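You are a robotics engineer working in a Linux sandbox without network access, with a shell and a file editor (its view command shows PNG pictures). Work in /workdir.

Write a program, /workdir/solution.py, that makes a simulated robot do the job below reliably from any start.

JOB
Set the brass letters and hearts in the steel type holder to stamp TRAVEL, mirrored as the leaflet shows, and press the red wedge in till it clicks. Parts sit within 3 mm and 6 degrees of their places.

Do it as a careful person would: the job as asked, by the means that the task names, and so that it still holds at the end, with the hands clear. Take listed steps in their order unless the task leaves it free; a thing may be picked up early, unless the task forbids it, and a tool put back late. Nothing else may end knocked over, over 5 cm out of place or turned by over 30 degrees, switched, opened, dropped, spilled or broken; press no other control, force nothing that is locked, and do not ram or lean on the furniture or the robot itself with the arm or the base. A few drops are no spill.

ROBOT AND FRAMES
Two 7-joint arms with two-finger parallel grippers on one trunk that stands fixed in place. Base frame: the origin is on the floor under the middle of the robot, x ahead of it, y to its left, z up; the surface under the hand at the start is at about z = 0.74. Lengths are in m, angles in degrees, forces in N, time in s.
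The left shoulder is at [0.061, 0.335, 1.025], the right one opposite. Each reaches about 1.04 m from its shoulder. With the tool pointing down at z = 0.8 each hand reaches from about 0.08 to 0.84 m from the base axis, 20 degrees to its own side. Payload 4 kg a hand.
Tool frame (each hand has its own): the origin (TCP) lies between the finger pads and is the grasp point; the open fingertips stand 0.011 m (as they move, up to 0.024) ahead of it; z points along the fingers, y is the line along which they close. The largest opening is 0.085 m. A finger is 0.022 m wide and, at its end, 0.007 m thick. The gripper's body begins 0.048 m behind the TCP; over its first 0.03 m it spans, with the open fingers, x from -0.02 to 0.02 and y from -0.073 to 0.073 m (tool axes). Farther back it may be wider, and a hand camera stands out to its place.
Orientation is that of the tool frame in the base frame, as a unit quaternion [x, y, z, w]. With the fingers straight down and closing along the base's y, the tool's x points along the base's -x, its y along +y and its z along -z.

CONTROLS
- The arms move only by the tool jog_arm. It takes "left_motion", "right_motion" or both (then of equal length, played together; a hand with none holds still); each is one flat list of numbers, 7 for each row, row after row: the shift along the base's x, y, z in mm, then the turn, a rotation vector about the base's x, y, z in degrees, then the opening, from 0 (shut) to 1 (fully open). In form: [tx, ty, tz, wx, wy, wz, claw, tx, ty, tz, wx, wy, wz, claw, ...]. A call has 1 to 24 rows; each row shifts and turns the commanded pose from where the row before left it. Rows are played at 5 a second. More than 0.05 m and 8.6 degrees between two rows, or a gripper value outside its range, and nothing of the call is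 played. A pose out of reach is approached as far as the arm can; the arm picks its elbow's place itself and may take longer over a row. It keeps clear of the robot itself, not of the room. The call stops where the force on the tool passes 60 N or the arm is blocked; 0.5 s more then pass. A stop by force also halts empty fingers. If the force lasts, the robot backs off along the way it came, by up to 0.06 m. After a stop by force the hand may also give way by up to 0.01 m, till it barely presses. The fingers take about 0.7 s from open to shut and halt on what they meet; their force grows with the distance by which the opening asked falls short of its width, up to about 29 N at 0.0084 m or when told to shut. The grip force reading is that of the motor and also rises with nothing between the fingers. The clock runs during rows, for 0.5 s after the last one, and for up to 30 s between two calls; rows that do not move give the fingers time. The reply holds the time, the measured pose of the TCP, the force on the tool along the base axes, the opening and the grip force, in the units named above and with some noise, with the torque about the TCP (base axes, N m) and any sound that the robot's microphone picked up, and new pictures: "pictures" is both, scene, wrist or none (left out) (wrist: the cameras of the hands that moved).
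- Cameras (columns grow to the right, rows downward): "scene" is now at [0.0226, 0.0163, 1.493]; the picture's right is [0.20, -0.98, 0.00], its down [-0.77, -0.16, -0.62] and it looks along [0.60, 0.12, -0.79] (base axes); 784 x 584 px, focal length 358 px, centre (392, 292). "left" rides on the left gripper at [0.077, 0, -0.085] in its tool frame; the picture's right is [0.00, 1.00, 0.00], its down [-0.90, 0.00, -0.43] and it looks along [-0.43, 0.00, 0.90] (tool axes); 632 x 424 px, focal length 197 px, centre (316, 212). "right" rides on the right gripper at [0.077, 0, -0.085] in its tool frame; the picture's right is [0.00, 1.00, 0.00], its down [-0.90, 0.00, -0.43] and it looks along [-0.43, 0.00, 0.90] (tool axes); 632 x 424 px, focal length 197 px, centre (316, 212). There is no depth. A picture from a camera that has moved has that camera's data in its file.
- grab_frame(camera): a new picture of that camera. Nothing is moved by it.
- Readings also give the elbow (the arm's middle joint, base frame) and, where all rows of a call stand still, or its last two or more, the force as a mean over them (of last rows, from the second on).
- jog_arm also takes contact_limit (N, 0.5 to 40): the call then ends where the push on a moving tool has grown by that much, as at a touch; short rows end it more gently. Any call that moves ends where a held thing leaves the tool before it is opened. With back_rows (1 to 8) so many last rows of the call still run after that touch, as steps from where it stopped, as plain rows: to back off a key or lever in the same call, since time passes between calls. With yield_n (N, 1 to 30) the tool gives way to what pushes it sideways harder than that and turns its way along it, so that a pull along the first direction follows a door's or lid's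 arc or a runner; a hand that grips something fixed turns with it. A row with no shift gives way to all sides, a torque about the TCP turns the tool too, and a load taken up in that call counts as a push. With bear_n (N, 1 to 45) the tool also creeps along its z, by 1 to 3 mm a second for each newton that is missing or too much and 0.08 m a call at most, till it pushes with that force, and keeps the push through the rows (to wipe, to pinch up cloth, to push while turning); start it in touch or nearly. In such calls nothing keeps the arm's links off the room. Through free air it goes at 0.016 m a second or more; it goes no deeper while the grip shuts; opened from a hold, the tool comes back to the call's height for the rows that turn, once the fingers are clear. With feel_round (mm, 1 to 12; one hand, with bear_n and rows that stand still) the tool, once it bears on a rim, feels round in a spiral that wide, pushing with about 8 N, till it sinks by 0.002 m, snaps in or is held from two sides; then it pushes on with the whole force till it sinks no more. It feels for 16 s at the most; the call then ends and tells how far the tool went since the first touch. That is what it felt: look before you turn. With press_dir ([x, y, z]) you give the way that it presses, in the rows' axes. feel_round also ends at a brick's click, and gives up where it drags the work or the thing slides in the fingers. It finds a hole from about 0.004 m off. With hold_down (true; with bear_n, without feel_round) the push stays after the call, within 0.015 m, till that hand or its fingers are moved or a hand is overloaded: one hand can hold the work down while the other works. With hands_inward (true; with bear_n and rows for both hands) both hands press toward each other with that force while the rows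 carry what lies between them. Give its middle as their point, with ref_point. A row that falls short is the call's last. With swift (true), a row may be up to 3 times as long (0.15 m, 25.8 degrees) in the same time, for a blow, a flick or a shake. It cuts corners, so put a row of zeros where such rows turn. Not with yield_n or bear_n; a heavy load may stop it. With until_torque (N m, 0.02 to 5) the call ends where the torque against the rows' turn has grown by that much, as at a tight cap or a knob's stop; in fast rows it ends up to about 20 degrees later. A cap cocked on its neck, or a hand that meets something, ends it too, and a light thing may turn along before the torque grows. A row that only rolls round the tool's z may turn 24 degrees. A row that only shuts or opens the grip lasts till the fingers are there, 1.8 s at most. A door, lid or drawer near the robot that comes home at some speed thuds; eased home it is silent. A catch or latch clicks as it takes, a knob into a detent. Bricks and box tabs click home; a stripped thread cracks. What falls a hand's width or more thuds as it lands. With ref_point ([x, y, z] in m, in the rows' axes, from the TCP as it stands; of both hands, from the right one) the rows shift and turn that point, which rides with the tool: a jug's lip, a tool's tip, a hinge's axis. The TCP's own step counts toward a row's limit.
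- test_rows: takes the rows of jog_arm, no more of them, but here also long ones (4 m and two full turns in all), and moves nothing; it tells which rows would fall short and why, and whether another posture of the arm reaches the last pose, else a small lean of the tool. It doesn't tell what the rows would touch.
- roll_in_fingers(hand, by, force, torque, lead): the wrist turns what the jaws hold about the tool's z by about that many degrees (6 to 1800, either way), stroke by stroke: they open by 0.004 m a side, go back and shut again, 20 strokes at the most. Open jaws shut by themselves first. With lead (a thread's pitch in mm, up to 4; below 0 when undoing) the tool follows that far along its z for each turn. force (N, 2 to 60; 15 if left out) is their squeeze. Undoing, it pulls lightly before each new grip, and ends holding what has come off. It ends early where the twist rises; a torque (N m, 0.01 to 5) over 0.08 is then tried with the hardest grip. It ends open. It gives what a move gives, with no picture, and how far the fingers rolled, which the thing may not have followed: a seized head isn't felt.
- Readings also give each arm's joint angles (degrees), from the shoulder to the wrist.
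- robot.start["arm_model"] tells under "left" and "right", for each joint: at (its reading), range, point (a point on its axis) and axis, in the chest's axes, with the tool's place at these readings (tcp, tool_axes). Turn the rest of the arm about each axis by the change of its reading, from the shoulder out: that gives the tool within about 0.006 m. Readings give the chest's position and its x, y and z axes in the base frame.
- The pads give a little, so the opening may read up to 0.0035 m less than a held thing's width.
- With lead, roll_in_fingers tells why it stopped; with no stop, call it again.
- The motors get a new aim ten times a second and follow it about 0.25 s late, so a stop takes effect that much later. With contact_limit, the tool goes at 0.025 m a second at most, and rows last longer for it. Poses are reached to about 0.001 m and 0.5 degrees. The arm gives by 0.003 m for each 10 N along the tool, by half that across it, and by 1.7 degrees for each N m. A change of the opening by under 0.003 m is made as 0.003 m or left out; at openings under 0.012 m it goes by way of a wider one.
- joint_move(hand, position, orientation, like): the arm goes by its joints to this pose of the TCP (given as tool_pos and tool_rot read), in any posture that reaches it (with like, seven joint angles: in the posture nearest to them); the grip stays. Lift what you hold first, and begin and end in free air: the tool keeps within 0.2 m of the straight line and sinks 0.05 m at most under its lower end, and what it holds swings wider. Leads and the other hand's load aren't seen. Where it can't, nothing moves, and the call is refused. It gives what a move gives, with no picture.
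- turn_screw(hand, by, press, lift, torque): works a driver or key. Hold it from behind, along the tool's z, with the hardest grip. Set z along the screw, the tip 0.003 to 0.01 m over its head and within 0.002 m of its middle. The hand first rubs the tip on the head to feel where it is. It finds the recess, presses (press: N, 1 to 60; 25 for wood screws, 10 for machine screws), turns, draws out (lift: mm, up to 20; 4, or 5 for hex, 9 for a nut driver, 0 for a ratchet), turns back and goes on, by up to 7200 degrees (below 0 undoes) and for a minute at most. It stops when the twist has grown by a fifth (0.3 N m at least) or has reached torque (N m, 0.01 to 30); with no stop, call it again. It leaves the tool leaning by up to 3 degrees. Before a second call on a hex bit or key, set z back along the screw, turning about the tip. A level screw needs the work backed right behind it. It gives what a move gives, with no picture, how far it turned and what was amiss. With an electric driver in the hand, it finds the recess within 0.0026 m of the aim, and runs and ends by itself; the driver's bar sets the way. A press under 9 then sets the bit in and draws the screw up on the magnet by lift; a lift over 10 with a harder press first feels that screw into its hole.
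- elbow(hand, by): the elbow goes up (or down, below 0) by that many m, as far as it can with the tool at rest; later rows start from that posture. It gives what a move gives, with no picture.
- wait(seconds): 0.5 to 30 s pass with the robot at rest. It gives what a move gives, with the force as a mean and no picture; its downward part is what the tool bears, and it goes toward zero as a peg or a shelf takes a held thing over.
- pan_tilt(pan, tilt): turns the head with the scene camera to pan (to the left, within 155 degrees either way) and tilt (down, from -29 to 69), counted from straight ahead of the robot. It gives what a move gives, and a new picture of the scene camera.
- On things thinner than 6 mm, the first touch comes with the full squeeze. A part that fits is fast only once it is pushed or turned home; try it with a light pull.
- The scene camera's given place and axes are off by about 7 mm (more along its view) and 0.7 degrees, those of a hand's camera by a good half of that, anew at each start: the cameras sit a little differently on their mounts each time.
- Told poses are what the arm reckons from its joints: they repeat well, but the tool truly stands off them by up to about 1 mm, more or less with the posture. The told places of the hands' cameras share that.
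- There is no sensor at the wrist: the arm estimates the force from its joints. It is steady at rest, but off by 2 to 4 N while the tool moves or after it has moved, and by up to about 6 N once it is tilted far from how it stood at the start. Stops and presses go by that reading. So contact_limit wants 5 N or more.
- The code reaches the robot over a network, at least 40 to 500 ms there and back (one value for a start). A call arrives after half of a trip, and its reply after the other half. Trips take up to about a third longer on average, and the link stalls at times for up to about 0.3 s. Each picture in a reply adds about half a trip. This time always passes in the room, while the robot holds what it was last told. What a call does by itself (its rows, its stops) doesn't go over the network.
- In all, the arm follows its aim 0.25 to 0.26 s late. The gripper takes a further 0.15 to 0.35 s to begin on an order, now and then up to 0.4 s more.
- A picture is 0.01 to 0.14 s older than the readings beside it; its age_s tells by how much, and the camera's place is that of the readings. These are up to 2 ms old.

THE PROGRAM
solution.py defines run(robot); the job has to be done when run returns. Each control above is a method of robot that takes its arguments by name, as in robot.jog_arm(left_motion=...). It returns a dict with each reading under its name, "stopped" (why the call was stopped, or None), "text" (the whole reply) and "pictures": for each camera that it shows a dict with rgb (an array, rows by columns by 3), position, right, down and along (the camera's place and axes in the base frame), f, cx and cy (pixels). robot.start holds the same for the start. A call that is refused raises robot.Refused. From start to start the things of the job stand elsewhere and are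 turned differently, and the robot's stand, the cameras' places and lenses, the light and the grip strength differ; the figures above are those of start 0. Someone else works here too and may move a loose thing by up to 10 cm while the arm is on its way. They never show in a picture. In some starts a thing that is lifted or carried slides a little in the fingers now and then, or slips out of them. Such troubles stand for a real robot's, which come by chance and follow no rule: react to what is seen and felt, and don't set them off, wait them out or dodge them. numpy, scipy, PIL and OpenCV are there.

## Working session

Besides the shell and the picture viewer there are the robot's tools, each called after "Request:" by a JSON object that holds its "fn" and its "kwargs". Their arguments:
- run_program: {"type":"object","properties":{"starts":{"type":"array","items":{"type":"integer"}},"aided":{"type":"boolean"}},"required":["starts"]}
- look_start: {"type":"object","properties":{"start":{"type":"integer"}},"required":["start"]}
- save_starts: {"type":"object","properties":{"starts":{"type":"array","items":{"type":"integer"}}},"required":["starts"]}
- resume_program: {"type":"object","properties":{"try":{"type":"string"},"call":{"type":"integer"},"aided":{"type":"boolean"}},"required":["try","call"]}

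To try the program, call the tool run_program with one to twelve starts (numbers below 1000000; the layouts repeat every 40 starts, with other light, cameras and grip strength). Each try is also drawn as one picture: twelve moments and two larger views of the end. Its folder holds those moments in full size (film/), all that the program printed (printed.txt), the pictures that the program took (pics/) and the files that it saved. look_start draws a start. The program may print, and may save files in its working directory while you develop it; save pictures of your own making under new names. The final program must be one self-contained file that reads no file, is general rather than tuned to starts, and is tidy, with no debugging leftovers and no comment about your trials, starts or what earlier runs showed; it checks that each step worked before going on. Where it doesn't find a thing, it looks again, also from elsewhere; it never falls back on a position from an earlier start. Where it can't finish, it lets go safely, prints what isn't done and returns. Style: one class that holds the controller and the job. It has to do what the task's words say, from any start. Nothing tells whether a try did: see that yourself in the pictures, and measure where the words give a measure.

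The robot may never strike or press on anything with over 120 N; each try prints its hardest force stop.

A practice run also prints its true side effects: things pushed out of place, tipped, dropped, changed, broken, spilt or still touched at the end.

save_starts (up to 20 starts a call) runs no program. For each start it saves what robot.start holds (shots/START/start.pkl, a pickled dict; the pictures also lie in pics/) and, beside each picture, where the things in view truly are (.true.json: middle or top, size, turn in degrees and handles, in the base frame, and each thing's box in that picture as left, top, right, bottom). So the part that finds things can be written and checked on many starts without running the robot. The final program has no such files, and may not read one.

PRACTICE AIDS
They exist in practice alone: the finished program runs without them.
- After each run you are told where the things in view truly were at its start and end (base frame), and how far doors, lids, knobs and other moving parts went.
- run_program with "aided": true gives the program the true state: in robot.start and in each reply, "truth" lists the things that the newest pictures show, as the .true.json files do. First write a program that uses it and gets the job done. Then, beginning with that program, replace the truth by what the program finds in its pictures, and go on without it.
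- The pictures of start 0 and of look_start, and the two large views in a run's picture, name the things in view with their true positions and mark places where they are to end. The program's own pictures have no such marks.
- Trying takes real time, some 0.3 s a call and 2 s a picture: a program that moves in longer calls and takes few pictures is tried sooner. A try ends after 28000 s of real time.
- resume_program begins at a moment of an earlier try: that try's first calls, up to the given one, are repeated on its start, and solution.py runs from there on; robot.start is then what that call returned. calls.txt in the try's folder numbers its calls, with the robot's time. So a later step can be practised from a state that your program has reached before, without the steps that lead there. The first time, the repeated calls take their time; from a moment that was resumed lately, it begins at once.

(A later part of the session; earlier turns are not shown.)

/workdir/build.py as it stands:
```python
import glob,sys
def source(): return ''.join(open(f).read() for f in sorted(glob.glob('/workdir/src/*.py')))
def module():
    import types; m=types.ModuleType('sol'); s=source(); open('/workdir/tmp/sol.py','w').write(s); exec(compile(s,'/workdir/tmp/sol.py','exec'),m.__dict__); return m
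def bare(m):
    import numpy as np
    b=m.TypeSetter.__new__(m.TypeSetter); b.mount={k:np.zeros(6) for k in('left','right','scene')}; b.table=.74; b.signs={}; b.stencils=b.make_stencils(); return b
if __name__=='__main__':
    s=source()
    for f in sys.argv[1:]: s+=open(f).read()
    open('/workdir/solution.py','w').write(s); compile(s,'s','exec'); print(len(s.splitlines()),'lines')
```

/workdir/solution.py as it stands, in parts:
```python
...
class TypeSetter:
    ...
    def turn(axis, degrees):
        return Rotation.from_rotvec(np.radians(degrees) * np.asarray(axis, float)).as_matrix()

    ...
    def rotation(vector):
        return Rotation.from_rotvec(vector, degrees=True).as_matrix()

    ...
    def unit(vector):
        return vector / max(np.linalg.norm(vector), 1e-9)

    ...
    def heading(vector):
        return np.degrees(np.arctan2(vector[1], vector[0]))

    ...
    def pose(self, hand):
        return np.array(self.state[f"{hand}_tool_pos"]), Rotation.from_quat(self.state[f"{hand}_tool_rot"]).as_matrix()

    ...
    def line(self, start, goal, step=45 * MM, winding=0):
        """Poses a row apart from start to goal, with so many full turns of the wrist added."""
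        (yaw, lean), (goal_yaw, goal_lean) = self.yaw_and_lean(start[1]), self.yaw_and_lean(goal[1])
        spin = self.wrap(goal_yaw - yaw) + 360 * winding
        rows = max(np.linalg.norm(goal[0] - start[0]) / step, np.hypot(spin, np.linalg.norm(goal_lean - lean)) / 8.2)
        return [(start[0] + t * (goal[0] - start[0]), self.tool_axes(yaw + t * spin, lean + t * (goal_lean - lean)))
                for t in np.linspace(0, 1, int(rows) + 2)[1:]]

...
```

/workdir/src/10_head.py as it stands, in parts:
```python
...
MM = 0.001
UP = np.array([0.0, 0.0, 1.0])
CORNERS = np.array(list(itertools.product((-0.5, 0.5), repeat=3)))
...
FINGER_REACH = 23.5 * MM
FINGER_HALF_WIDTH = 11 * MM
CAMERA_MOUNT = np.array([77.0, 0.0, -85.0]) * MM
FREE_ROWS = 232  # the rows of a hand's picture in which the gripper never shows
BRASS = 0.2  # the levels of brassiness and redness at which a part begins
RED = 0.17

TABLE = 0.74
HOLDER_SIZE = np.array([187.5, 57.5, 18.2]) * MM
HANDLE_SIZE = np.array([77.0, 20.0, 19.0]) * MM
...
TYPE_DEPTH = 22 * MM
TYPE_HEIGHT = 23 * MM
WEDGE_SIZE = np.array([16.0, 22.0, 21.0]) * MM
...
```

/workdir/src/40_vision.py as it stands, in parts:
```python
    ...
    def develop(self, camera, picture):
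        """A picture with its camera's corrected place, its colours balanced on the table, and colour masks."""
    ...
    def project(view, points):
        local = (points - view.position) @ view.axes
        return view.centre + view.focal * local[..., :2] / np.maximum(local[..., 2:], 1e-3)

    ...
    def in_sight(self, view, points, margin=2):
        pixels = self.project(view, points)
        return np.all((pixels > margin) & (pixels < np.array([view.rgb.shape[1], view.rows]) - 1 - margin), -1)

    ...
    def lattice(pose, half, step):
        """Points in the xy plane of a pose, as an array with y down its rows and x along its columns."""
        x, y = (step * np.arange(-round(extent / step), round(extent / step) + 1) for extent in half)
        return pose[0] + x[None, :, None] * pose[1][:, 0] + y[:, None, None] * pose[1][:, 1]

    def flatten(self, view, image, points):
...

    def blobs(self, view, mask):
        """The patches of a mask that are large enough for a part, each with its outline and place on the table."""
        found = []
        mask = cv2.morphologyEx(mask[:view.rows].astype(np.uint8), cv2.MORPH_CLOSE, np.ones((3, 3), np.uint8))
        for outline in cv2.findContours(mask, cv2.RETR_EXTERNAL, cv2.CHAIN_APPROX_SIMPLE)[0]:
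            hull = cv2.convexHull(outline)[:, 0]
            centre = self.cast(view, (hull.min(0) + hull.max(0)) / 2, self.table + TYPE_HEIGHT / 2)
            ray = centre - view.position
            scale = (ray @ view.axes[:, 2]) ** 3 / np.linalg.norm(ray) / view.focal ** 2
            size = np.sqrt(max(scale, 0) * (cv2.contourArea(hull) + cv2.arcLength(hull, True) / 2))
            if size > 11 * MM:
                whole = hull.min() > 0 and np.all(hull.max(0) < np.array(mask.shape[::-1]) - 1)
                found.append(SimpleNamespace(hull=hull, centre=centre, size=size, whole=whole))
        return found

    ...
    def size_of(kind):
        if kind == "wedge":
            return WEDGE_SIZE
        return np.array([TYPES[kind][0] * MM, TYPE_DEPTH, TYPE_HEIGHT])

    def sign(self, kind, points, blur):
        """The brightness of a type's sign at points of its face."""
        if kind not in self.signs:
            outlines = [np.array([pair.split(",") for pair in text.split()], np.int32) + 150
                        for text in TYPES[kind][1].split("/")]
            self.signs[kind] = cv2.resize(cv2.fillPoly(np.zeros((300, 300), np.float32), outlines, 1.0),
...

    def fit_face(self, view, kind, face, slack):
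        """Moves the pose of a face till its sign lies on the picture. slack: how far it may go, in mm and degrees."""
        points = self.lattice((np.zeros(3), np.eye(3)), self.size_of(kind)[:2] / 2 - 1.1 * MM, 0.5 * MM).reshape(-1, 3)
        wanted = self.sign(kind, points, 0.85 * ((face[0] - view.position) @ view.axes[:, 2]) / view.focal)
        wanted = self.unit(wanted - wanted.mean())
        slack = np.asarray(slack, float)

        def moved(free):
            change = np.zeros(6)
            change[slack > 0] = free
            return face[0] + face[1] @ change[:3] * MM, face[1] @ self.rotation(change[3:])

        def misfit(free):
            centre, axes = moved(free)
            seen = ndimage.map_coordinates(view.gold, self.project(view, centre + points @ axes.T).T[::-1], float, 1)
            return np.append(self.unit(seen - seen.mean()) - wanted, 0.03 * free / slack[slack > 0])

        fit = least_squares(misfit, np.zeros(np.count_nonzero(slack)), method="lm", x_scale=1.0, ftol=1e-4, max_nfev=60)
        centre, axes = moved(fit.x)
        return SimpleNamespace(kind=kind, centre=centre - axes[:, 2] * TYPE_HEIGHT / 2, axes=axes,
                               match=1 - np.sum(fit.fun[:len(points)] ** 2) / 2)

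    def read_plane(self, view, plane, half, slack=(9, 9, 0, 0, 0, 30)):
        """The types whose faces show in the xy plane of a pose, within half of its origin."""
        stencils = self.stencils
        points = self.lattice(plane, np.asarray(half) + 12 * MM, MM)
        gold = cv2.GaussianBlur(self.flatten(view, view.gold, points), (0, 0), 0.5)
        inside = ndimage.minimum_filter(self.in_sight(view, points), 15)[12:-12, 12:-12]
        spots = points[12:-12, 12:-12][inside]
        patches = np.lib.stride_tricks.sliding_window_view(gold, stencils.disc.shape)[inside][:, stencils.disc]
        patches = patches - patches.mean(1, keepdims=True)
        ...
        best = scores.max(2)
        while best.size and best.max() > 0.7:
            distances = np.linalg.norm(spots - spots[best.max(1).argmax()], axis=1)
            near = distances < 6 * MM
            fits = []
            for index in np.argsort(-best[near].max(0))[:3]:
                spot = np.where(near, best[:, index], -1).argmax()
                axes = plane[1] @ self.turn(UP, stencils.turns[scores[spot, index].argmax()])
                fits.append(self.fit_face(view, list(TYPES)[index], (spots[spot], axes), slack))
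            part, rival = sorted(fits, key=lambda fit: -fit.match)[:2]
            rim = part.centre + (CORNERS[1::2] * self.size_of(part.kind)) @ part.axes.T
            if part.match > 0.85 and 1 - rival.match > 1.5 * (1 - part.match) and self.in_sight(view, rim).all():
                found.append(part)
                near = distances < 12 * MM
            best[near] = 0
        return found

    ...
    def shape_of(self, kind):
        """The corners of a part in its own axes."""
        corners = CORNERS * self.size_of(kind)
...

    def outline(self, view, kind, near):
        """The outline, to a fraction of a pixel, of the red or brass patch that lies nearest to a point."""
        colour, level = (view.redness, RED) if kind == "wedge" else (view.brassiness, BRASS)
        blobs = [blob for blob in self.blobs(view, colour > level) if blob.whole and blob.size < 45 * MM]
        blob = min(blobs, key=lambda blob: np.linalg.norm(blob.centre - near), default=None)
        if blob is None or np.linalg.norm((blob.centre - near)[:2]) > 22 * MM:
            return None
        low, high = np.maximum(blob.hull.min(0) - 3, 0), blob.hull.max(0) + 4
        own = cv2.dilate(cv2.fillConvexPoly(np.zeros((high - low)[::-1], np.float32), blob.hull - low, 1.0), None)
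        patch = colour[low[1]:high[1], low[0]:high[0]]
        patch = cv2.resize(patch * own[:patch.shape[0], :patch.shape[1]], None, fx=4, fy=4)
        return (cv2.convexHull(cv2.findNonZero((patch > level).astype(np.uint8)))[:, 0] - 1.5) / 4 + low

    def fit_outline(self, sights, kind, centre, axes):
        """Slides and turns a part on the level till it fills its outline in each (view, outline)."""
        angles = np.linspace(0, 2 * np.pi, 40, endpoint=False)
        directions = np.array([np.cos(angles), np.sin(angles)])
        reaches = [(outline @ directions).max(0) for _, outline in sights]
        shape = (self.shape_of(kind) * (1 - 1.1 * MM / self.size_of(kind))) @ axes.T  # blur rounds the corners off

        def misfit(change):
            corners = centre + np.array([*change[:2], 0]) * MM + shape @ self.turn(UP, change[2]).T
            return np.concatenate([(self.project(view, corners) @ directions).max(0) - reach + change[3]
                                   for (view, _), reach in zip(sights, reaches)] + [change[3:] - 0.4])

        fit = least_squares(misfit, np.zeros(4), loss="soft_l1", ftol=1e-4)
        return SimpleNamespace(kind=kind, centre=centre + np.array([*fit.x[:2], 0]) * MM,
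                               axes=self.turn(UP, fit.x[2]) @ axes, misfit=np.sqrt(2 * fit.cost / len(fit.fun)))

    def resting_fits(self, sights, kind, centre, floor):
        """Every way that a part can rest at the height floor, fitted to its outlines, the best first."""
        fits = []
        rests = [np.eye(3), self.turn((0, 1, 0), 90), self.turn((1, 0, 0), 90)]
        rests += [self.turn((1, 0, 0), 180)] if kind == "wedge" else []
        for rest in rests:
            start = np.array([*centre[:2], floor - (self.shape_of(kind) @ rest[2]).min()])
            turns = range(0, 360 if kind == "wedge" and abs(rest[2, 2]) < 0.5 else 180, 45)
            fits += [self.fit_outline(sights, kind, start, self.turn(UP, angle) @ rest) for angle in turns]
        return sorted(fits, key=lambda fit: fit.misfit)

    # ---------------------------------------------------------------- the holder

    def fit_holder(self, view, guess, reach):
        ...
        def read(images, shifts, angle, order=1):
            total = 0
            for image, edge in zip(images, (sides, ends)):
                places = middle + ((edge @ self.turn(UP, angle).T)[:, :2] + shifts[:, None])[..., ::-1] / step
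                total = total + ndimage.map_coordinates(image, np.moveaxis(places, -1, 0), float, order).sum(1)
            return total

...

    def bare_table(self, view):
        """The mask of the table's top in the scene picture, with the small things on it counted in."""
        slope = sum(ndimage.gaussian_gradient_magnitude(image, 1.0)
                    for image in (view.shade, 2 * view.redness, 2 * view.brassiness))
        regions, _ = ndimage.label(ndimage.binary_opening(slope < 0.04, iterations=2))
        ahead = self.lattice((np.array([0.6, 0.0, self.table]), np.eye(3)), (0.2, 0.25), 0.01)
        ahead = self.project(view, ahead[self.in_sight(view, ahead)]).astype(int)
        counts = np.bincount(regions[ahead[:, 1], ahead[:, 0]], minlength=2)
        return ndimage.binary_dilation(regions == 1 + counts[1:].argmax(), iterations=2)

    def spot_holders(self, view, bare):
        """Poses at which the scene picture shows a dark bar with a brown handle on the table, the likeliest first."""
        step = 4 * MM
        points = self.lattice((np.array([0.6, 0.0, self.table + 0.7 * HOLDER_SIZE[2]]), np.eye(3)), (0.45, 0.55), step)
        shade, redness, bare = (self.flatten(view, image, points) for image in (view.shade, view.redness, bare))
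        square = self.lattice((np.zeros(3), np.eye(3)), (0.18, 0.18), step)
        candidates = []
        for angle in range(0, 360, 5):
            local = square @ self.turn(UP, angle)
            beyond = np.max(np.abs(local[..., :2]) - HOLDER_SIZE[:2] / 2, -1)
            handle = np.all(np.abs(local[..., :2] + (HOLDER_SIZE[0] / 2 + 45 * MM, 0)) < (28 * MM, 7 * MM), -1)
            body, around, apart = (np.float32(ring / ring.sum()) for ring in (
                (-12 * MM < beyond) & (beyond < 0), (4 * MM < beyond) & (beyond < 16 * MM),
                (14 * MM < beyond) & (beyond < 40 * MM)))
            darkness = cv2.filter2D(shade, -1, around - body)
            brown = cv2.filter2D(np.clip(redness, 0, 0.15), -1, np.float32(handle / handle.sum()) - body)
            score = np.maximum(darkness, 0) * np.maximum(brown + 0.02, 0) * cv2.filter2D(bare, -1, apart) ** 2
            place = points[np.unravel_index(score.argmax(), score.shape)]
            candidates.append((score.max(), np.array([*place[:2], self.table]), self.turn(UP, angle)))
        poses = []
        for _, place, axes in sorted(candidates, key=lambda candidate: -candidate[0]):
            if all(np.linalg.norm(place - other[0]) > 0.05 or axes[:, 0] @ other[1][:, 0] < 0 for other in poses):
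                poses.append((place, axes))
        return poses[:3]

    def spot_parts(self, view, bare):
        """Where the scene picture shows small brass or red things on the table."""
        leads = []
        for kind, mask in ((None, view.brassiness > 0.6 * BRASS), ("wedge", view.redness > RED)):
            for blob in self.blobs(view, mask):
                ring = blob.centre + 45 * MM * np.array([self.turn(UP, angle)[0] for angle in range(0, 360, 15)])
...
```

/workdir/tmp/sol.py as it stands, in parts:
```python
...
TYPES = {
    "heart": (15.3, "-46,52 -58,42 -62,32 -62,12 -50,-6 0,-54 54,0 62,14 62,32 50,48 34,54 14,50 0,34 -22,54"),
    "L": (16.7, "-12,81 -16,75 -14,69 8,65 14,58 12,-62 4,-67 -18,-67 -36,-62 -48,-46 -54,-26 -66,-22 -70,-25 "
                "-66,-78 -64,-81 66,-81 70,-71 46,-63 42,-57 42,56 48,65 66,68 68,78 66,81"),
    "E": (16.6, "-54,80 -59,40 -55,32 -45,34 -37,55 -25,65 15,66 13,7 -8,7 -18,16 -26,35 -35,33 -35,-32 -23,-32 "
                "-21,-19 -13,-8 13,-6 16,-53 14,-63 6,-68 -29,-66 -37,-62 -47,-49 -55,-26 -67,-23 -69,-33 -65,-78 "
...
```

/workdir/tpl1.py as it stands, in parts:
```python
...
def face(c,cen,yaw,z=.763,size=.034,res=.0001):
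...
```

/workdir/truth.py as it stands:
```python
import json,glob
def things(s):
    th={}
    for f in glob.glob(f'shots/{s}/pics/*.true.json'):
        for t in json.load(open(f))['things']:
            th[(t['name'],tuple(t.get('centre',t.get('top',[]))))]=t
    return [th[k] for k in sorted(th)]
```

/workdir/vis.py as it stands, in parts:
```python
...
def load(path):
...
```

View /workdir/tmp/a.png

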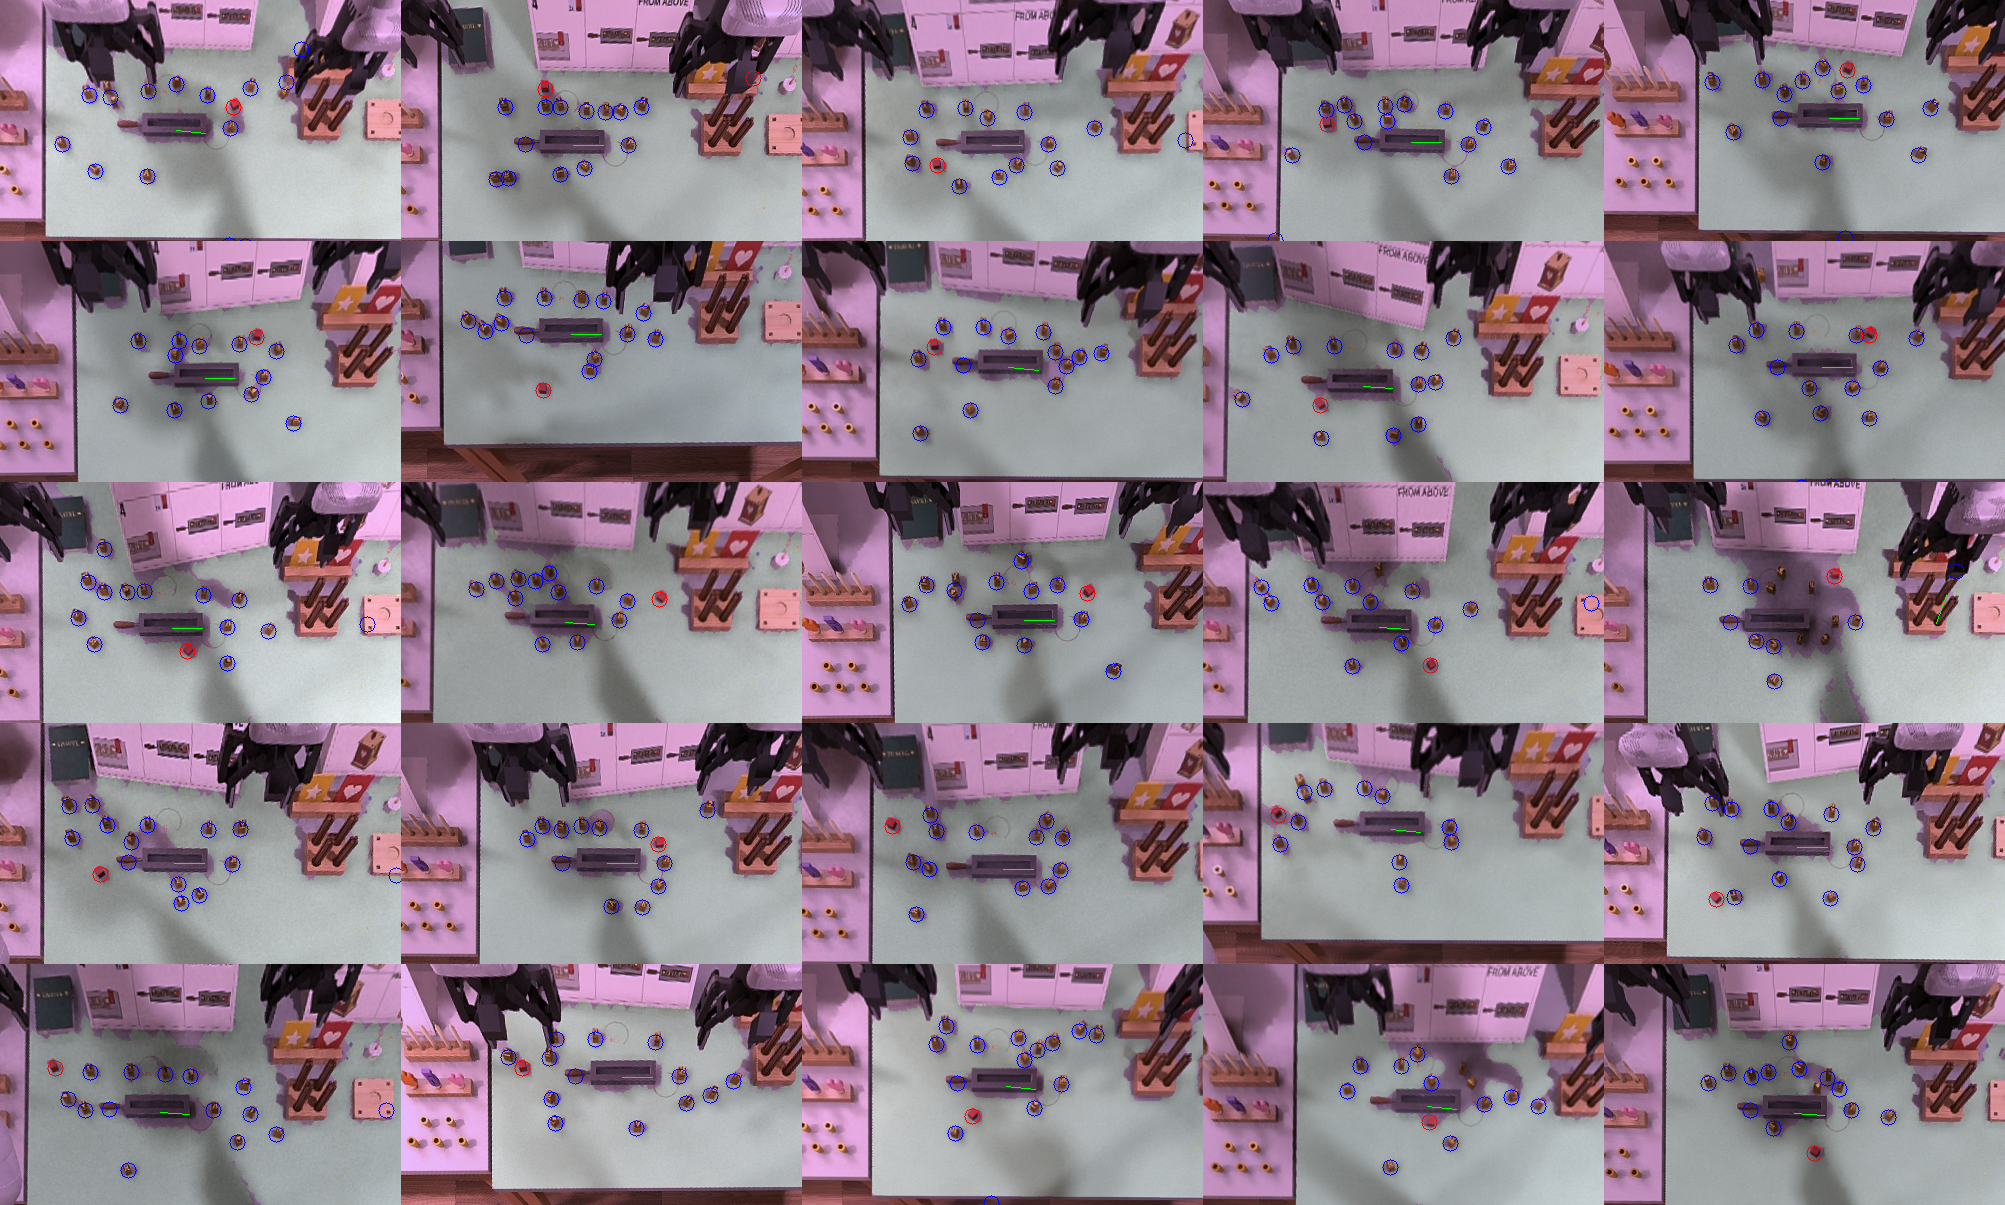

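```bash
cd /workdir
python - <<'E'
s=open('src/40_vision.py').read()
s=s.replace("zip(images, (sides, ends))","zip(images, (ends, sides))")
# common pose refinement
a=s.index('    def fit_face('); e=s.index('    def read_plane(')
s=s[:a]+'''    def refine(self, pose, frame, slack, misfit, **options):
        """Moves a pose to the least misfit. slack: how far it may go along and about the frame's axes (mm, degrees)."""
        slack = np.asarray(slack, float)

        def moved(free):
            change = np.zeros(6)
            change[slack > 0] = free
            return pose[0] + frame @ change[:3] * MM, self.rotation(frame @ change[3:]) @ pose[1]

        fit = least_squares(lambda free: np.append(misfit(*moved(free)), 0.03 * free / slack[slack > 0]),
                            np.zeros(np.count_nonzero(slack)), ftol=1e-4, max_nfev=25, **options)
        return *moved(fit.x), fit.cost

    def fit_face(self, view, kind, face, frame, slack):
        """The type whose sign lies best on the picture, starting from a pose of its face."""
        points = self.lattice((np.zeros(3), np.eye(3)), self.size_of(kind)[:2] / 2 - 1.1 * MM, 0.5 * MM).reshape(-1, 3)
        wanted = self.sign(kind, points, 0.85 * ((face[0] - view.position) @ view.axes[:, 2]) / view.focal)
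        wanted = self.unit(wanted - wanted.mean())

        def misfit(centre, axes):
            seen = ndimage.map_coordinates(view.gold, self.project(view, centre + points @ axes.T).T[::-1], float, 1)
            return self.unit(seen - seen.mean()) - wanted

        centre, axes, cost = self.refine(face, frame, slack, misfit)
        return self.new_part(kind, centre - axes[:, 2] * TYPE_HEIGHT / 2, axes, view, 1 - cost)

'''+s[e:]
s=s.replace("def read_plane(self, view, plane, half, slack=(9, 9, 0, 0, 0, 30)):","def read_plane(self, view, plane, half):")
s=s.replace("(spots[spot], axes), slack))","(spots[spot], axes), plane[1], ON_A_PLANE))")
a=s.index('    def outline('); e=s.index('    # ---------------------------------------------------------------- the holder')
s=s[:a]+'''    def outline(self, view, kind, near):
        """The outline, to a fraction of a pixel, of the red or brass patch that shows nearest to a point."""
        colour, level = (view.redness, RED) if kind == "wedge" else (view.brassiness, BRASS)
        blobs = [blob for blob in self.blobs(view, colour > level, near[2]) if blob.whole and blob.size < 45 * MM]
        blob = min(blobs, key=lambda blob: np.linalg.norm(blob.centre - near), default=None)
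        if blob is None or np.linalg.norm(blob.centre - near) > 22 * MM:
            return None
        low, high = np.maximum(blob.hull.min(0) - 3, 0), blob.hull.max(0) + 4
        own = cv2.dilate(cv2.fillConvexPoly(np.zeros((high - low)[::-1], np.float32), blob.hull - low, 1.0), None)
        patch = colour[low[1]:high[1], low[0]:high[0]]
        patch = cv2.resize(patch * own[:patch.shape[0], :patch.shape[1]], None, fx=4, fy=4)
        return (cv2.convexHull(cv2.findNonZero((patch > level).astype(np.uint8)))[:, 0] - 1.5) / 4 + low

    def fit_outline(self, sights, kind, pose, frame=np.eye(3), slack=ON_A_PLANE):
        """The part that best fills its outline in each (view, outline). Its match is minus the misfit in pixels."""
        angles = np.linspace(0, 2 * np.pi, 40, endpoint=False)
        directions = np.array([np.cos(angles), np.sin(angles)])
        reaches = np.array([(outline @ directions).max(0) for _, outline in sights])
        shape = self.shape_of(kind) * (1 - 1.1 * MM / self.size_of(kind))  # blur rounds the corners off

        def misfit(centre, axes):
            excess = [(self.project(view, centre + shape @ axes.T) @ directions).max(0) for view, _ in sights] - reaches
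            return (excess - np.clip(excess.mean(1, keepdims=True), -1.0, 0.3)).ravel()

        centre, axes, cost = self.refine(pose, frame, slack, misfit, loss="soft_l1")
        return self.new_part(kind, centre, axes, sights[-1][0], -np.sqrt(2 * cost / reaches.size))

    def resting_fits(self, sights, kind, centre, floor):
        """Every way that a part can rest at the height floor, fitted to its outlines, the best first."""
        fits = []
        rests = [np.eye(3), self.turn((0, 1, 0), 90), self.turn((1, 0, 0), 90)]
        rests += [self.turn((1, 0, 0), 180)] if kind == "wedge" else []
        for rest in rests:
            start = np.array([*centre[:2], floor - (self.shape_of(kind) @ rest[2]).min()])
            turns = range(0, 360 if kind == "wedge" and abs(rest[2, 2]) < 0.5 else 180, 45)
            fits += [self.fit_outline(sights, kind, (start, self.turn(UP, angle) @ rest)) for angle in turns]
        return sorted(fits, key=lambda fit: -fit.match)

'''+s[e:]
s=s.replace('''    def blobs(self, view, mask):
        """The patches of a mask that are large enough for a part, each with its outline and place on the table."""''','''    def blobs(self, view, mask, height=None):
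        """The patches of a mask that are large enough for a part, each with its hull and its place at a height."""''')
s=s.replace("/ 2, self.table + TYPE_HEIGHT / 2)","/ 2, height or self.table + TYPE_HEIGHT / 2)")
s=s.replace('''        if kind == "wedge":
            return WEDGE_SIZE
        return np.array([TYPES[kind][0] * MM, TYPE_DEPTH, TYPE_HEIGHT])
''','''        if kind == "wedge":
            return WEDGE_SIZE
        return np.array([TYPES[kind][0] * MM if kind else TYPE_DEPTH, TYPE_DEPTH, TYPE_HEIGHT])

    @staticmethod
    def new_part(kind, centre, axes=None, view=None, match=0.0):
        """A part as seen in a view. Without axes it is only a lead, and without a kind some thing of brass."""
        return SimpleNamespace(kind=kind, centre=centre, axes=axes, view=view, match=match, visits=0)
''')
a=s.index('    def bare_table(')
s=s[:a]+'''    def bare_table(self, view):
        """The mask of the table's bare top in the scene picture: the largest stretch ahead without sharp edges."""
        slope = sum(ndimage.gaussian_gradient_magnitude(image - 0.75 * ndimage.gaussian_filter(image, 2.5), 1.0)
                    for image in (view.shade, 2 * view.redness, 2 * view.brassiness))
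        regions, _ = ndimage.label(ndimage.binary_opening(slope < 0.02, iterations=2))
        ahead = self.lattice((np.array([0.6, 0.0, self.table]), np.eye(3)), (0.2, 0.25), 0.01)
        ahead = self.project(view, ahead[self.in_sight(view, ahead)]).astype(int)
        counts = np.bincount(regions[ahead[:, 1], ahead[:, 0]], minlength=2)
        return ndimage.binary_dilation(regions == 1 + counts[1:].argmax(), iterations=2)

    def on_table(self, point):
        """Whether a point lies on the job's own table, going by the bare top round it in the scene picture."""
        angles = np.linspace(0, 2 * np.pi, 24, endpoint=False)[:, None]
        ring = np.array([*point[:2], self.table]) + 45 * MM * np.hstack([np.cos(angles), np.sin(angles), 0 * angles])
        return self.flatten(self.scene, self.scene.bare, ring[None]).mean() > 0.25

    def spot_parts(self, view):
        """Leads to the small brass and red things that a picture shows on the table."""
        level = 0.6 * BRASS if view.camera == "scene" else BRASS
        return [self.new_part(kind, blob.centre, view=view)
                for kind, mask in ((None, view.brassiness > level), ("wedge", view.redness > RED))
                for blob in self.blobs(view, mask) if blob.size < 55 * MM and self.on_table(blob.centre)]

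    def spot_holders(self, leads):
        """Poses at which the scene picture shows a dark bar with a brown handle among parts, the likeliest first."""
        view, step = self.scene, 4 * MM
        points = self.lattice((np.array([0.6, 0.0, self.table + 0.7 * HOLDER_SIZE[2]]), np.eye(3)), (0.35, 0.5), step)
        shade, redness, bare = (self.flatten(view, image, points) for image in (view.shade, view.redness, view.bare))
        company = 1 + sum(np.linalg.norm(points - lead.centre, axis=-1) < 0.3 for lead in leads)
        square = self.lattice((np.zeros(3), np.eye(3)), (0.18, 0.18), step)
        candidates = []
        for angle in range(0, 360, 5):
            local = square @ self.turn(UP, angle)
            beyond = np.max(np.abs(local[..., :2]) - HOLDER_SIZE[:2] / 2, -1)
            handle = np.all(np.abs(local[..., :2] + (HOLDER_SIZE[0] / 2 + 45 * MM, 0)) < (28 * MM, 7 * MM), -1)
            body, around, apart = (np.float32(ring / ring.sum()) for ring in (
                (-12 * MM < beyond) & (beyond < 0), (4 * MM < beyond) & (beyond < 16 * MM),
                (14 * MM < beyond) & (beyond < 40 * MM)))
            darkness = np.maximum(cv2.filter2D(shade, -1, around - body), 0)
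            brown = cv2.filter2D(np.clip(redness, 0, 0.15), -1, np.float32(handle / handle.sum()) - body)
            score = darkness * np.maximum(brown + 0.02, 0) * cv2.filter2D(bare, -1, apart) ** 2 * company
            place = points[np.unravel_index(score.argmax(), score.shape)]
            candidates.append((score.max(), np.array([*place[:2], self.table]), self.turn(UP, angle)))
        poses = []
        for _, place, axes in sorted(candidates, key=lambda candidate: -candidate[0]):
            if all(np.linalg.norm(place - other[0]) > 0.05 for other in poses):
                poses.append((place, axes))
        return poses[:2]

    def map_heights(self):
        """For each square centimetre of the table, how tall a thing the scene picture leaves room for there."""
        view = self.scene
        clear = view.bare.astype(np.uint8)
        for centre, axes, size in self.boxes():
            corners = centre + (CORNERS * (size + 16 * MM)) @ axes.T
            cv2.fillConvexPoly(clear, cv2.convexHull(self.project(view, corners).astype(np.int32)), 1)
        clear = cv2.morphologyEx(clear, cv2.MORPH_CLOSE, np.ones((5, 5), np.uint8))
        points = self.lattice((np.array([MAP_HALF[0], 0.0, self.table]), np.eye(3)), MAP_HALF, 0.01)
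        blocked = [self.flatten(view, clear, points + height * UP) < 0.5 for height in np.arange(0, 0.3, 0.01)]
        self.heights = ndimage.gaussian_filter(ndimage.maximum_filter(0.01 * np.cumprod(blocked, 0).sum(0), 3), 1.2)
'''
open('src/40_vision.py','w').write(s)
s=open('src/10_head.py').read()
s=s.replace("CAMERA_MOUNT = np.array([77.0, 0.0, -85.0]) * MM\n","CAMERA_MOUNT = np.array([77.0, 0.0, -85.0]) * MM\nCAMERA_AXES = np.array([[0.0, -0.902, -0.431], [1.0, 0.0, 0.0], [0.0, -0.431, 0.902]])\n")
s=s.replace("\nTABLE = 0.74","ON_A_PLANE = (9, 9, 0, 0, 0, 30)  # the slack of a part on a plane, and of one between the fingers\nIN_THE_FINGERS = (5, 2, 5, 0, 10, 0)\nMAP_HALF = (0.6, 0.8)\nCRUISE = 85 * MM  # the height of the TCP over the table on its way\n\nTABLE = 0.74")
s=s.replace("FINGER_HALF_WIDTH","SHUT_REACH = 24.3 * MM\nFINGER_HALF_WIDTH")
open('src/10_head.py','w').write(s)
E
cat > t11.py <<'E'
import build,pickle,numpy as np,time,cv2
from PIL import Image
from truth import things
m=build.module(); b=build.bare(m)
ims=[]
for s in range(40):
    st=pickle.load(open(f'shots/{s}/start.pkl','rb')); v=b.scene=b.develop('scene',st['pictures']['scene'])
    t0=time.time(); bare=v.bare=b.bare_table(v); L=b.spot_parts(v); Hs=b.spot_holders(L); dt=time.time()-t0
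    T=things(s); H=[t for t in T if 'steel' in t['name']]
    P=[t for t in T if 'letter' in t['name'] or t['name'] in('brass heart','locking wedge')]
    miss=[t['name'][-6:] for t in P if min(np.linalg.norm(l.centre-t['centre']) for l in L)>.035]
    print(s,Hs[0][0][:2].round(2),round(b.heading(Hs[0][1][:,0])),len(L),miss or '',end=' | ')
    pts=b.lattice((np.array([.62,0,.74]),b.turn(m.UP,-90)),(.6,.36),.003)[::-1]
    im=np.clip(b.flatten(v,v.rgb,pts),0,255); im[b.flatten(v,bare,pts)<.5]*=[1,.75,1]; im=im.astype(np.uint8).copy()
    px=lambda p:(int(200-p[1]/.003),int(120-(p[0]-.62)/.003))
    for l in L: cv2.circle(im,px(l.centre),8,(255,0,0) if l.kind else (0,0,255))
    cv2.line(im,px(Hs[0][0]),px(Hs[0][0]+.09*Hs[0][1][:,0]),(0,255,0)); ims.append(cv2.resize(im,None,fx=.7,fy=.7,interpolation=cv2.INTER_AREA))
Image.fromarray(np.vstack([np.hstack(ims[i:i+7]) for i in range(5,40,7)])).save('tmp/a.png')
E
sed -i 's/\.misfit/.match/g' t8.py
python t11.py; echo; python t8.py | grep -v '^holder right'; python t6.py | grep std
```

```text
0 [0.59 0.07] -95 14  | 1 [0.54 0.09] -90 17  | 2 [0.54 0.03] -90 15  | 3 [ 0.55 -0.03] -90 16  | 4 [ 0.25 -0.24] -90 11 ['l type', 't type', 'v type', ' wedge'] | 5 [ 0.57 -0.02] -90 12 ['t type'] | 6 [0.7  0.09] -90 15  | 7 [ 0.61 -0.02] -90 14  | 8 [0.54 0.12] -95 17  | 9 [ 0.6  -0.06] -90 15 ['r type'] | 10 [0.53 0.16] 65 13 [' heart'] | 11 [0.56 0.1 ] -95 10 [' heart', 'r type', 't type'] | 12 [ 0.57 -0.07] -90 20  | 13 [ 0.28 -0.11] -170 10 ['a type', 't type'] | 14 [ 0.64 -0.43] 160 3 [' heart', ' heart', 'e type', 'k type', 'l type', 'r type', 't type', 'v type', ' wedge'] | 15 [0.55 0.15] -80 17 [' heart', 't type'] | 16 [ 0.56 -0.02] -90 15 ['l type'] | 17 [ 0.54 -0.  ] -90 16  | 18 [0.66 0.04] -95 11 ['r type'] | 19 [0.61 0.02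] -90 13 ['v type'] | 20 [ 0.59 -0.37] 165 7 [' heart', 'l type', 'r type', 'v type', 'y type', ' wedge'] | 21 [ 0.64 -0.06] -90 14  | 22 [ 0.61 -0.  ] -95 16  | 23 [ 0.55 -0.07] -95 11 [' heart', 'e type', 'v type'] | 24 [0.49 0.1 ] 60 14 [' heart', 'a type'] | 25 [ 0.26 -0.11] -85 12 [' heart'] | 26 [0.61 0.01] -95 8 [' heart', ' heart', 'l type', 'p type', ' wedge'] | 27 [0.55 0.11] -95 14  | 28 [0.54 0.12] -90 11 [' heart', 'f type', 'l type', 'r type'] | 29 [0.57 0.14] -90 17  | 30 [0.56 0.07] -90 15  | 31 [0.56 0.13] -90 14 ['e type', 'l type'] | 32 [0.54 0.04] -95 11 ['r type', ' wedge'] | 33 [0.65 0.04] -95 9 ['t type', 'v type', ' wedge'] | 34 [0.54 0.13] -90 13 ['e type'] | 35 [0.63 0.01] 55 12 [' heart'] | 36 [0.65 0.04] -95 11 ['r type'] | 37 [0.67 0.08] -90 14  | 38 [0.65 0.13] -95 9 ['l type', 'p type', 't type', ' wedge'] | 39 [0.6  0.02] -90 15  | 
holder left [ 0.4  -0.69] -0.12 0.117 0.112 false 0.037 0.8
holder left [-0.28 -0.68] -0.25 0.155 0.147 false 0.09 0.8
holder left [0.22 3.79] 0.26 0.174 0.163 false 0.065 0.7
holder left [ 0.38 -1.24] -0.04 0.146 0.141 false 0.065 0.4
holder left [0.92 0.26] -0.06 0.179 0.169 false 0.077 0.5
holder left [0.39 0.55] 0.15 0.131 0.123 false 0.057 0.5
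holder left [  0.03 -14.15] -0.47 0.139 0.13 false 0.075 0.6
wedge d 0.13 steep -0.79 [-0.5 -0.1  0. ] [0.99 0.13 0.  ] -0.37 rival [1.  0.1 0. ] -0.7 0.1
wedge d 0.11 steep -0.92 [-0.6 -0.   0. ] [0.99 0.13 0.  ] -0.43 rival [-1.  -0.1  0. ] -0.54 0.1
ALL -173.0 [0.99 0.13 0.  ] -0.4242931368345051 [-0.99 -0.11  0.  ] -0.8287844403810752
holder left [0.37 1.02] -0.0 0.168 0.158 false 0.041 0.5
holder left [-0.03  1.32] -0.18 0.183 0.174 false 0.104 0.4
holder left [0.17 0.84] -0.26 0.182 0.177 false 0.073 0.5
holder left [0.46 0.81] 0.14 0.158 0.153 false 0.059 0.4
wedge d 0.26 steep -0.69 [0.4 2.  0. ] [0.78 0.63 0.  ] -0.29 rival [-0.8 -0.6  0. ] -0.92 0.1
holder left [0.75 1.5 ] 0.03 0.197 0.188 false 0.073 0.5
holder left [-0.36  1.77] 0.12 0.159 0.15 false 0.058 0.4
holder left [  0.62 -12.37] 0.57 0.148 0.138 false 0.072 0.5
wedge d 0.29 steep -0.81 [-1.5  1.6  3. ] [0.78 0.62 0.  ] -0.28 rival [0.8 0.6 0. ] -0.29 0.1
wedge d 0.22 steep -0.80 [-0.1 -0.3  0. ] [0.78 0.63 0.  ] -0.25 rival [-0.6  0.8  0. ] -0.8 0.1
wedge d 0.20 steep -0.54 [-0.3  0.2  0. ] [0.78 0.62 0.  ] -0.21 rival [-0.8 -0.6  0. ] -0.78 0.1
ALL -141.0 [0.78 0.62 0.  ] -0.7277939851517751 [-0.59  0.81  0.  ] -0.9641072533828373
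115 std [0.38 0.74 0.   0.54 0.02] mean [-0.01  0.15  0.    0.08  0.97] match pct [0.88 0.95 0.98] s/pic 0.10652281108655427
103 std [3.57 4.22 0.   0.65 0.03] mean [ 0.35  0.03  0.   -0.08  0.96] match pct [0.85 0.92 0.96] s/pic 0.14118322573210063
```

View /workdir/tmp/a.png

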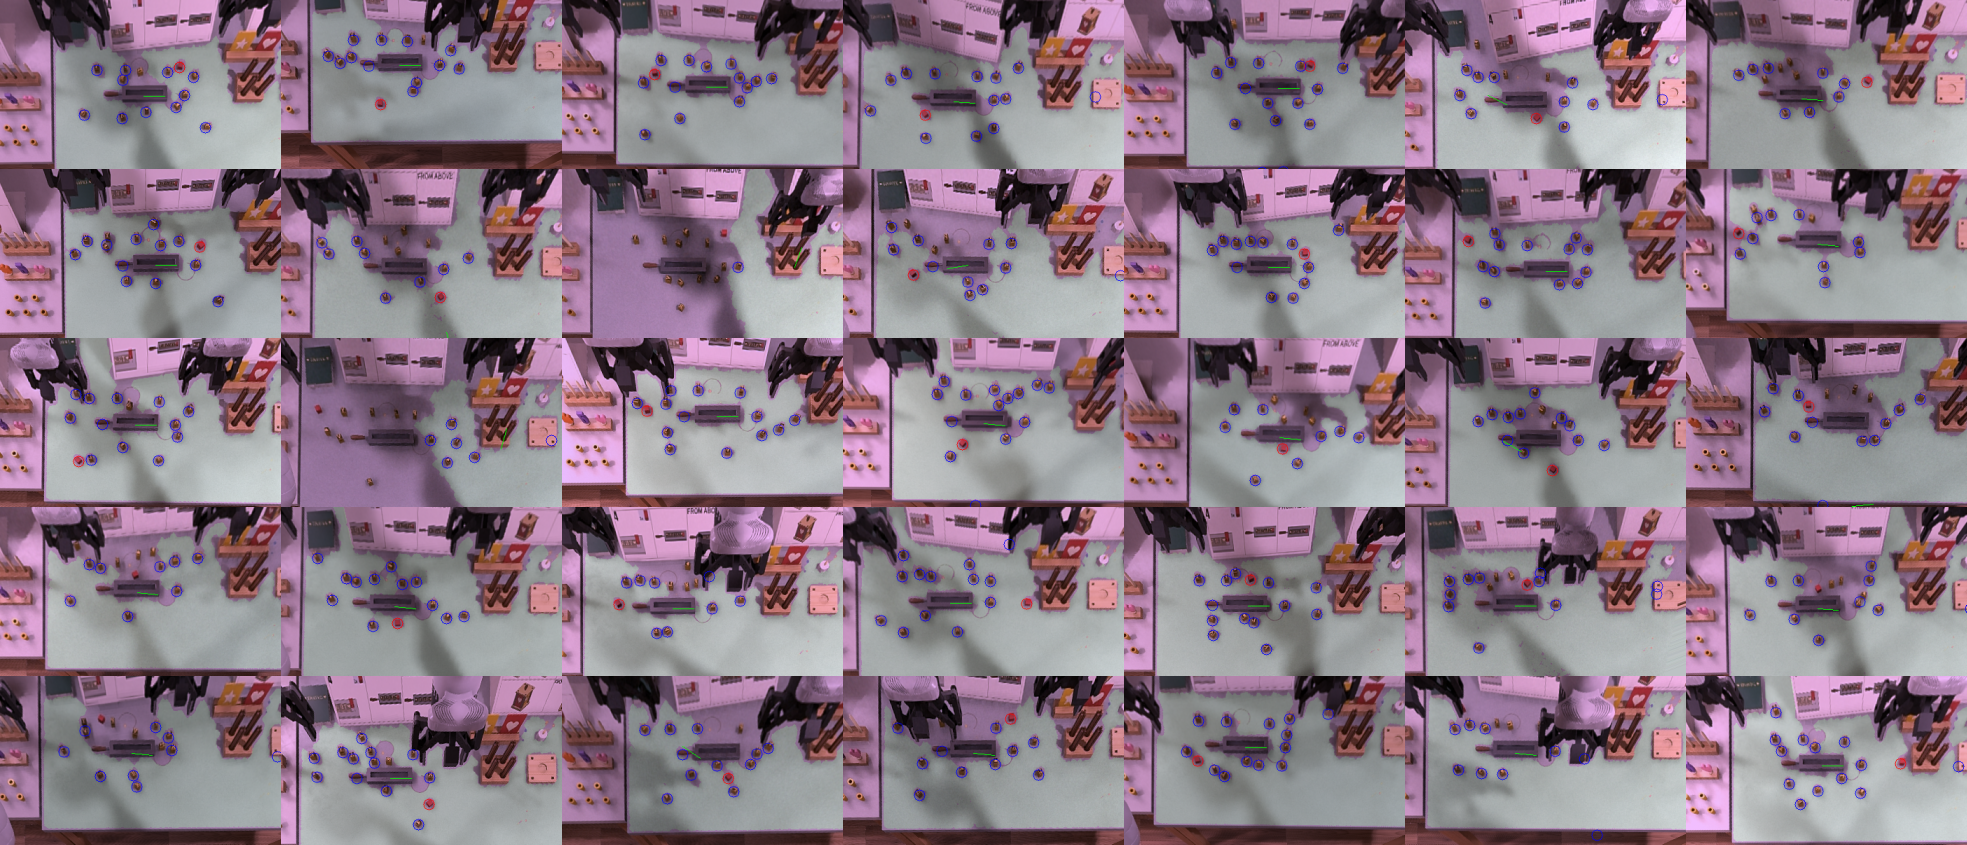

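```bash
cd /workdir; cat > t12.py <<'E'
import build,pickle,numpy as np,time,cv2
from scipy import ndimage
from truth import things
m=build.module(); b=build.bare(m)
V=[b.develop('scene',pickle.load(open(f'shots/{s}/start.pkl','rb'))['pictures']['scene']) for s in range(40)]
TT=[things(s) for s in range(40)]
a=np.linspace(0,2*np.pi,24,endpoint=False)[:,None]; ring=.045*np.hstack([np.cos(a),np.sin(a),0*a])
for wc in(0,1,2):
 for thr in(.03,.04,.05,.06,.07):
  for it in (1,2):
    fr=[];area=[]
    for v,T in zip(V,TT):
        slope=ndimage.gaussian_gradient_magnitude(v.shade,1.)+wc*(ndimage.gaussian_gradient_magnitude(v.redness,1.)+ndimage.gaussian_gradient_magnitude(v.brassiness,1.))
        reg,_=ndimage.label(ndimage.binary_opening(slope<thr,iterations=it))
        ah=b.lattice((np.array([.6,0,.74]),np.eye(3)),(.2,.25),.01); ah=b.project(v,ah[b.in_sight(v,ah)]).astype(int)
        bare=ndimage.binary_dilation(reg==1+np.bincount(reg[ah[:,1],ah[:,0]])[1:].argmax(),iterations=2)
        fr+=[b.flatten(v,bare,(np.array([*t['centre'][:2],.74])+ring)[None]).mean() for t in T if 'letter' in t['name']]
        G=b.lattice((np.array([.6,0,.74]),np.eye(3)),(.6,.8),.01); g=b.flatten(v,bare,G)>.5
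        area.append((g&(G[...,1]>.62)).sum()+(g&(G[...,0]>1.15)).sum())
    print(wc,thr,it,'parts ring pct',np.percentile(fr,[1,5,25]).round(2),'leaks',(np.array(area)>50).sum())
E
python t12.py
```

```text
0 0.03 1 parts ring pct [0.15 0.5  0.75] leaks 0
0 0.03 2 parts ring pct [0.08 0.42 0.71] leaks 0
0 0.04 1 parts ring pct [0.45 0.61 0.83] leaks 6
0 0.04 2 parts ring pct [0.37 0.57 0.79] leaks 3
0 0.05 1 parts ring pct [0.48 0.67 0.88] leaks 17
0 0.05 2 parts ring pct [0.48 0.6  0.85] leaks 13
0 0.06 1 parts ring pct [0.48 0.7  0.89] leaks 24
0 0.06 2 parts ring pct [0.48 0.66 0.88] leaks 20
0 0.07 1 parts ring pct [0.48 0.72 0.92] leaks 36
0 0.07 2 parts ring pct [0.48 0.67 0.89] leaks 24
1 0.03 1 parts ring pct [0.   0.33 0.67] leaks 0
1 0.03 2 parts ring pct [0.   0.23 0.63] leaks 0
1 0.04 1 parts ring pct [0.32 0.5  0.79] leaks 0
1 0.04 2 parts ring pct [0.26 0.48 0.75] leaks 0
1 0.05 1 parts ring pct [0.47 0.61 0.84] leaks 6
1 0.05 2 parts ring pct [0.42 0.58 0.81] leaks 3
1 0.06 1 parts ring pct [0.48 0.67 0.87] leaks 18
1 0.06 2 parts ring pct [0.46 0.62 0.85] leaks 12
1 0.07 1 parts ring pct [0.48 0.67 0.88] leaks 26
1 0.07 2 parts ring pct [0.48 0.66 0.87] leaks 16
2 0.03 1 parts ring pct [0.   0.13 0.62] leaks 0
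2 0.03 2 parts ring pct [0.  0.  0.5] leaks 0
2 0.04 1 parts ring pct [0.16 0.46 0.75] leaks 0
2 0.04 2 parts ring pct [0.15 0.41 0.71] leaks 0
2 0.05 1 parts ring pct [0.4  0.57 0.81] leaks 3
2 0.05 2 parts ring pct [0.38 0.56 0.79] leaks 1
2 0.06 1 parts ring pct [0.45 0.65 0.85] leaks 11
2 0.06 2 parts ring pct [0.42 0.6  0.81] leaks 4
2 0.07 1 parts ring pct [0.47 0.67 0.87] leaks 20
2 0.07 2 parts ring pct [0.46 0.63 0.84] leaks 11
```

Request:
{"fn": "run_program", "kwargs": {"starts": [43], "aided": true}}

```text
start 43: the program ran to its end; ended at 550 s after 242 calls; force stops 0; side effects: wj post tipped; wj post tipped; wj post tipped; wj post was pushed out of place; wj post was pushed out of place; wj post was pushed out of place; picture: runs/013_start43/film.png
truly, at the start (base frame, m): brass heart middle [0.514, 0.336, 0.752], turned 115.0 degrees; letter l type middle [0.62, 0.151, 0.752], turned 125.0 degrees; letter e type middle [0.461, -0.14, 0.752], turned -88.0 degrees; letter v type middle [0.653, 0.235, 0.752], turned -94.0 degrees; letter a type middle [0.672, 0.003, 0.752], turned 68.0 degrees; letter r type middle [0.623, 0.052, 0.752], turned 179.0 degrees; letter t type middle [0.494, -0.31, 0.752], turned 93.0 degrees; brass heart middle [0.609, -0.232, 0.752], turned -108.0 degrees; locking wedge middle [0.609, 0.231, 0.748], turned -173.0 degrees; letter k type middle [0.555, -0.19, 0.752], turned -88.0 degrees; letter f type middle [0.655, -0.12, 0.752], turned -93.0 degrees; heart figure middle [0.52, 0.45, 0.769], turned -90.0 degrees; letter y type middle [0.667, 0.18, 0.752], turned -86.0 degrees; steel type holder middle [0.56, 0.018, 0.749], turned -90.0 degrees; birthday candle middle [0.625, 0.44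, 0.785], turned 180.0 degrees; corner post middle [0.55, -0.43, 0.798], turned -90.0 degrees
truly, at the end (base frame, m): brass heart middle [0.514, 0.336, 0.752], turned 115.0 degrees; letter l type middle [0.56, 0.035, 0.76], turned -90.0 degrees; letter e type middle [0.56, 0.018, 0.76], turned -90.0 degrees; letter v type middle [0.56, 0.0, 0.76], turned -90.0 degrees; letter a type middle [0.661, -0.101, 0.751], turned -96.0 degrees; letter r type middle [0.623, 0.052, 0.752], turned 179.0 degrees; letter t type middle [0.494, -0.31, 0.752], turned 93.0 degrees; brass heart middle [0.56, 0.051, 0.76], turned -90.0 degrees; locking wedge middle [0.609, 0.231, 0.748], turned -173.0 degrees; brass candle cup middle [0.355, 0.518, 0.752], turned 180.0 degrees; brass candle cup middle [0.355, 0.59, 0.752], turned 180.0 degrees; brass candle cup middle [0.355, 0.446, 0.752], turned 180.0 degrees; brass candle cup middle [0.415, 0.554, 0.752], turned 180.0 degrees; brass candle cup middle [0.415, 0.482, 0.752], turned 180.0 degrees; five figure middle [0.52, 0.518, 0.776], turned -90.0 degrees; flower figure middle [0.52, 0.586, 0.773], turned -90.0 degrees
Not finished: the A was not found.
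pics 73 cpu 21
```

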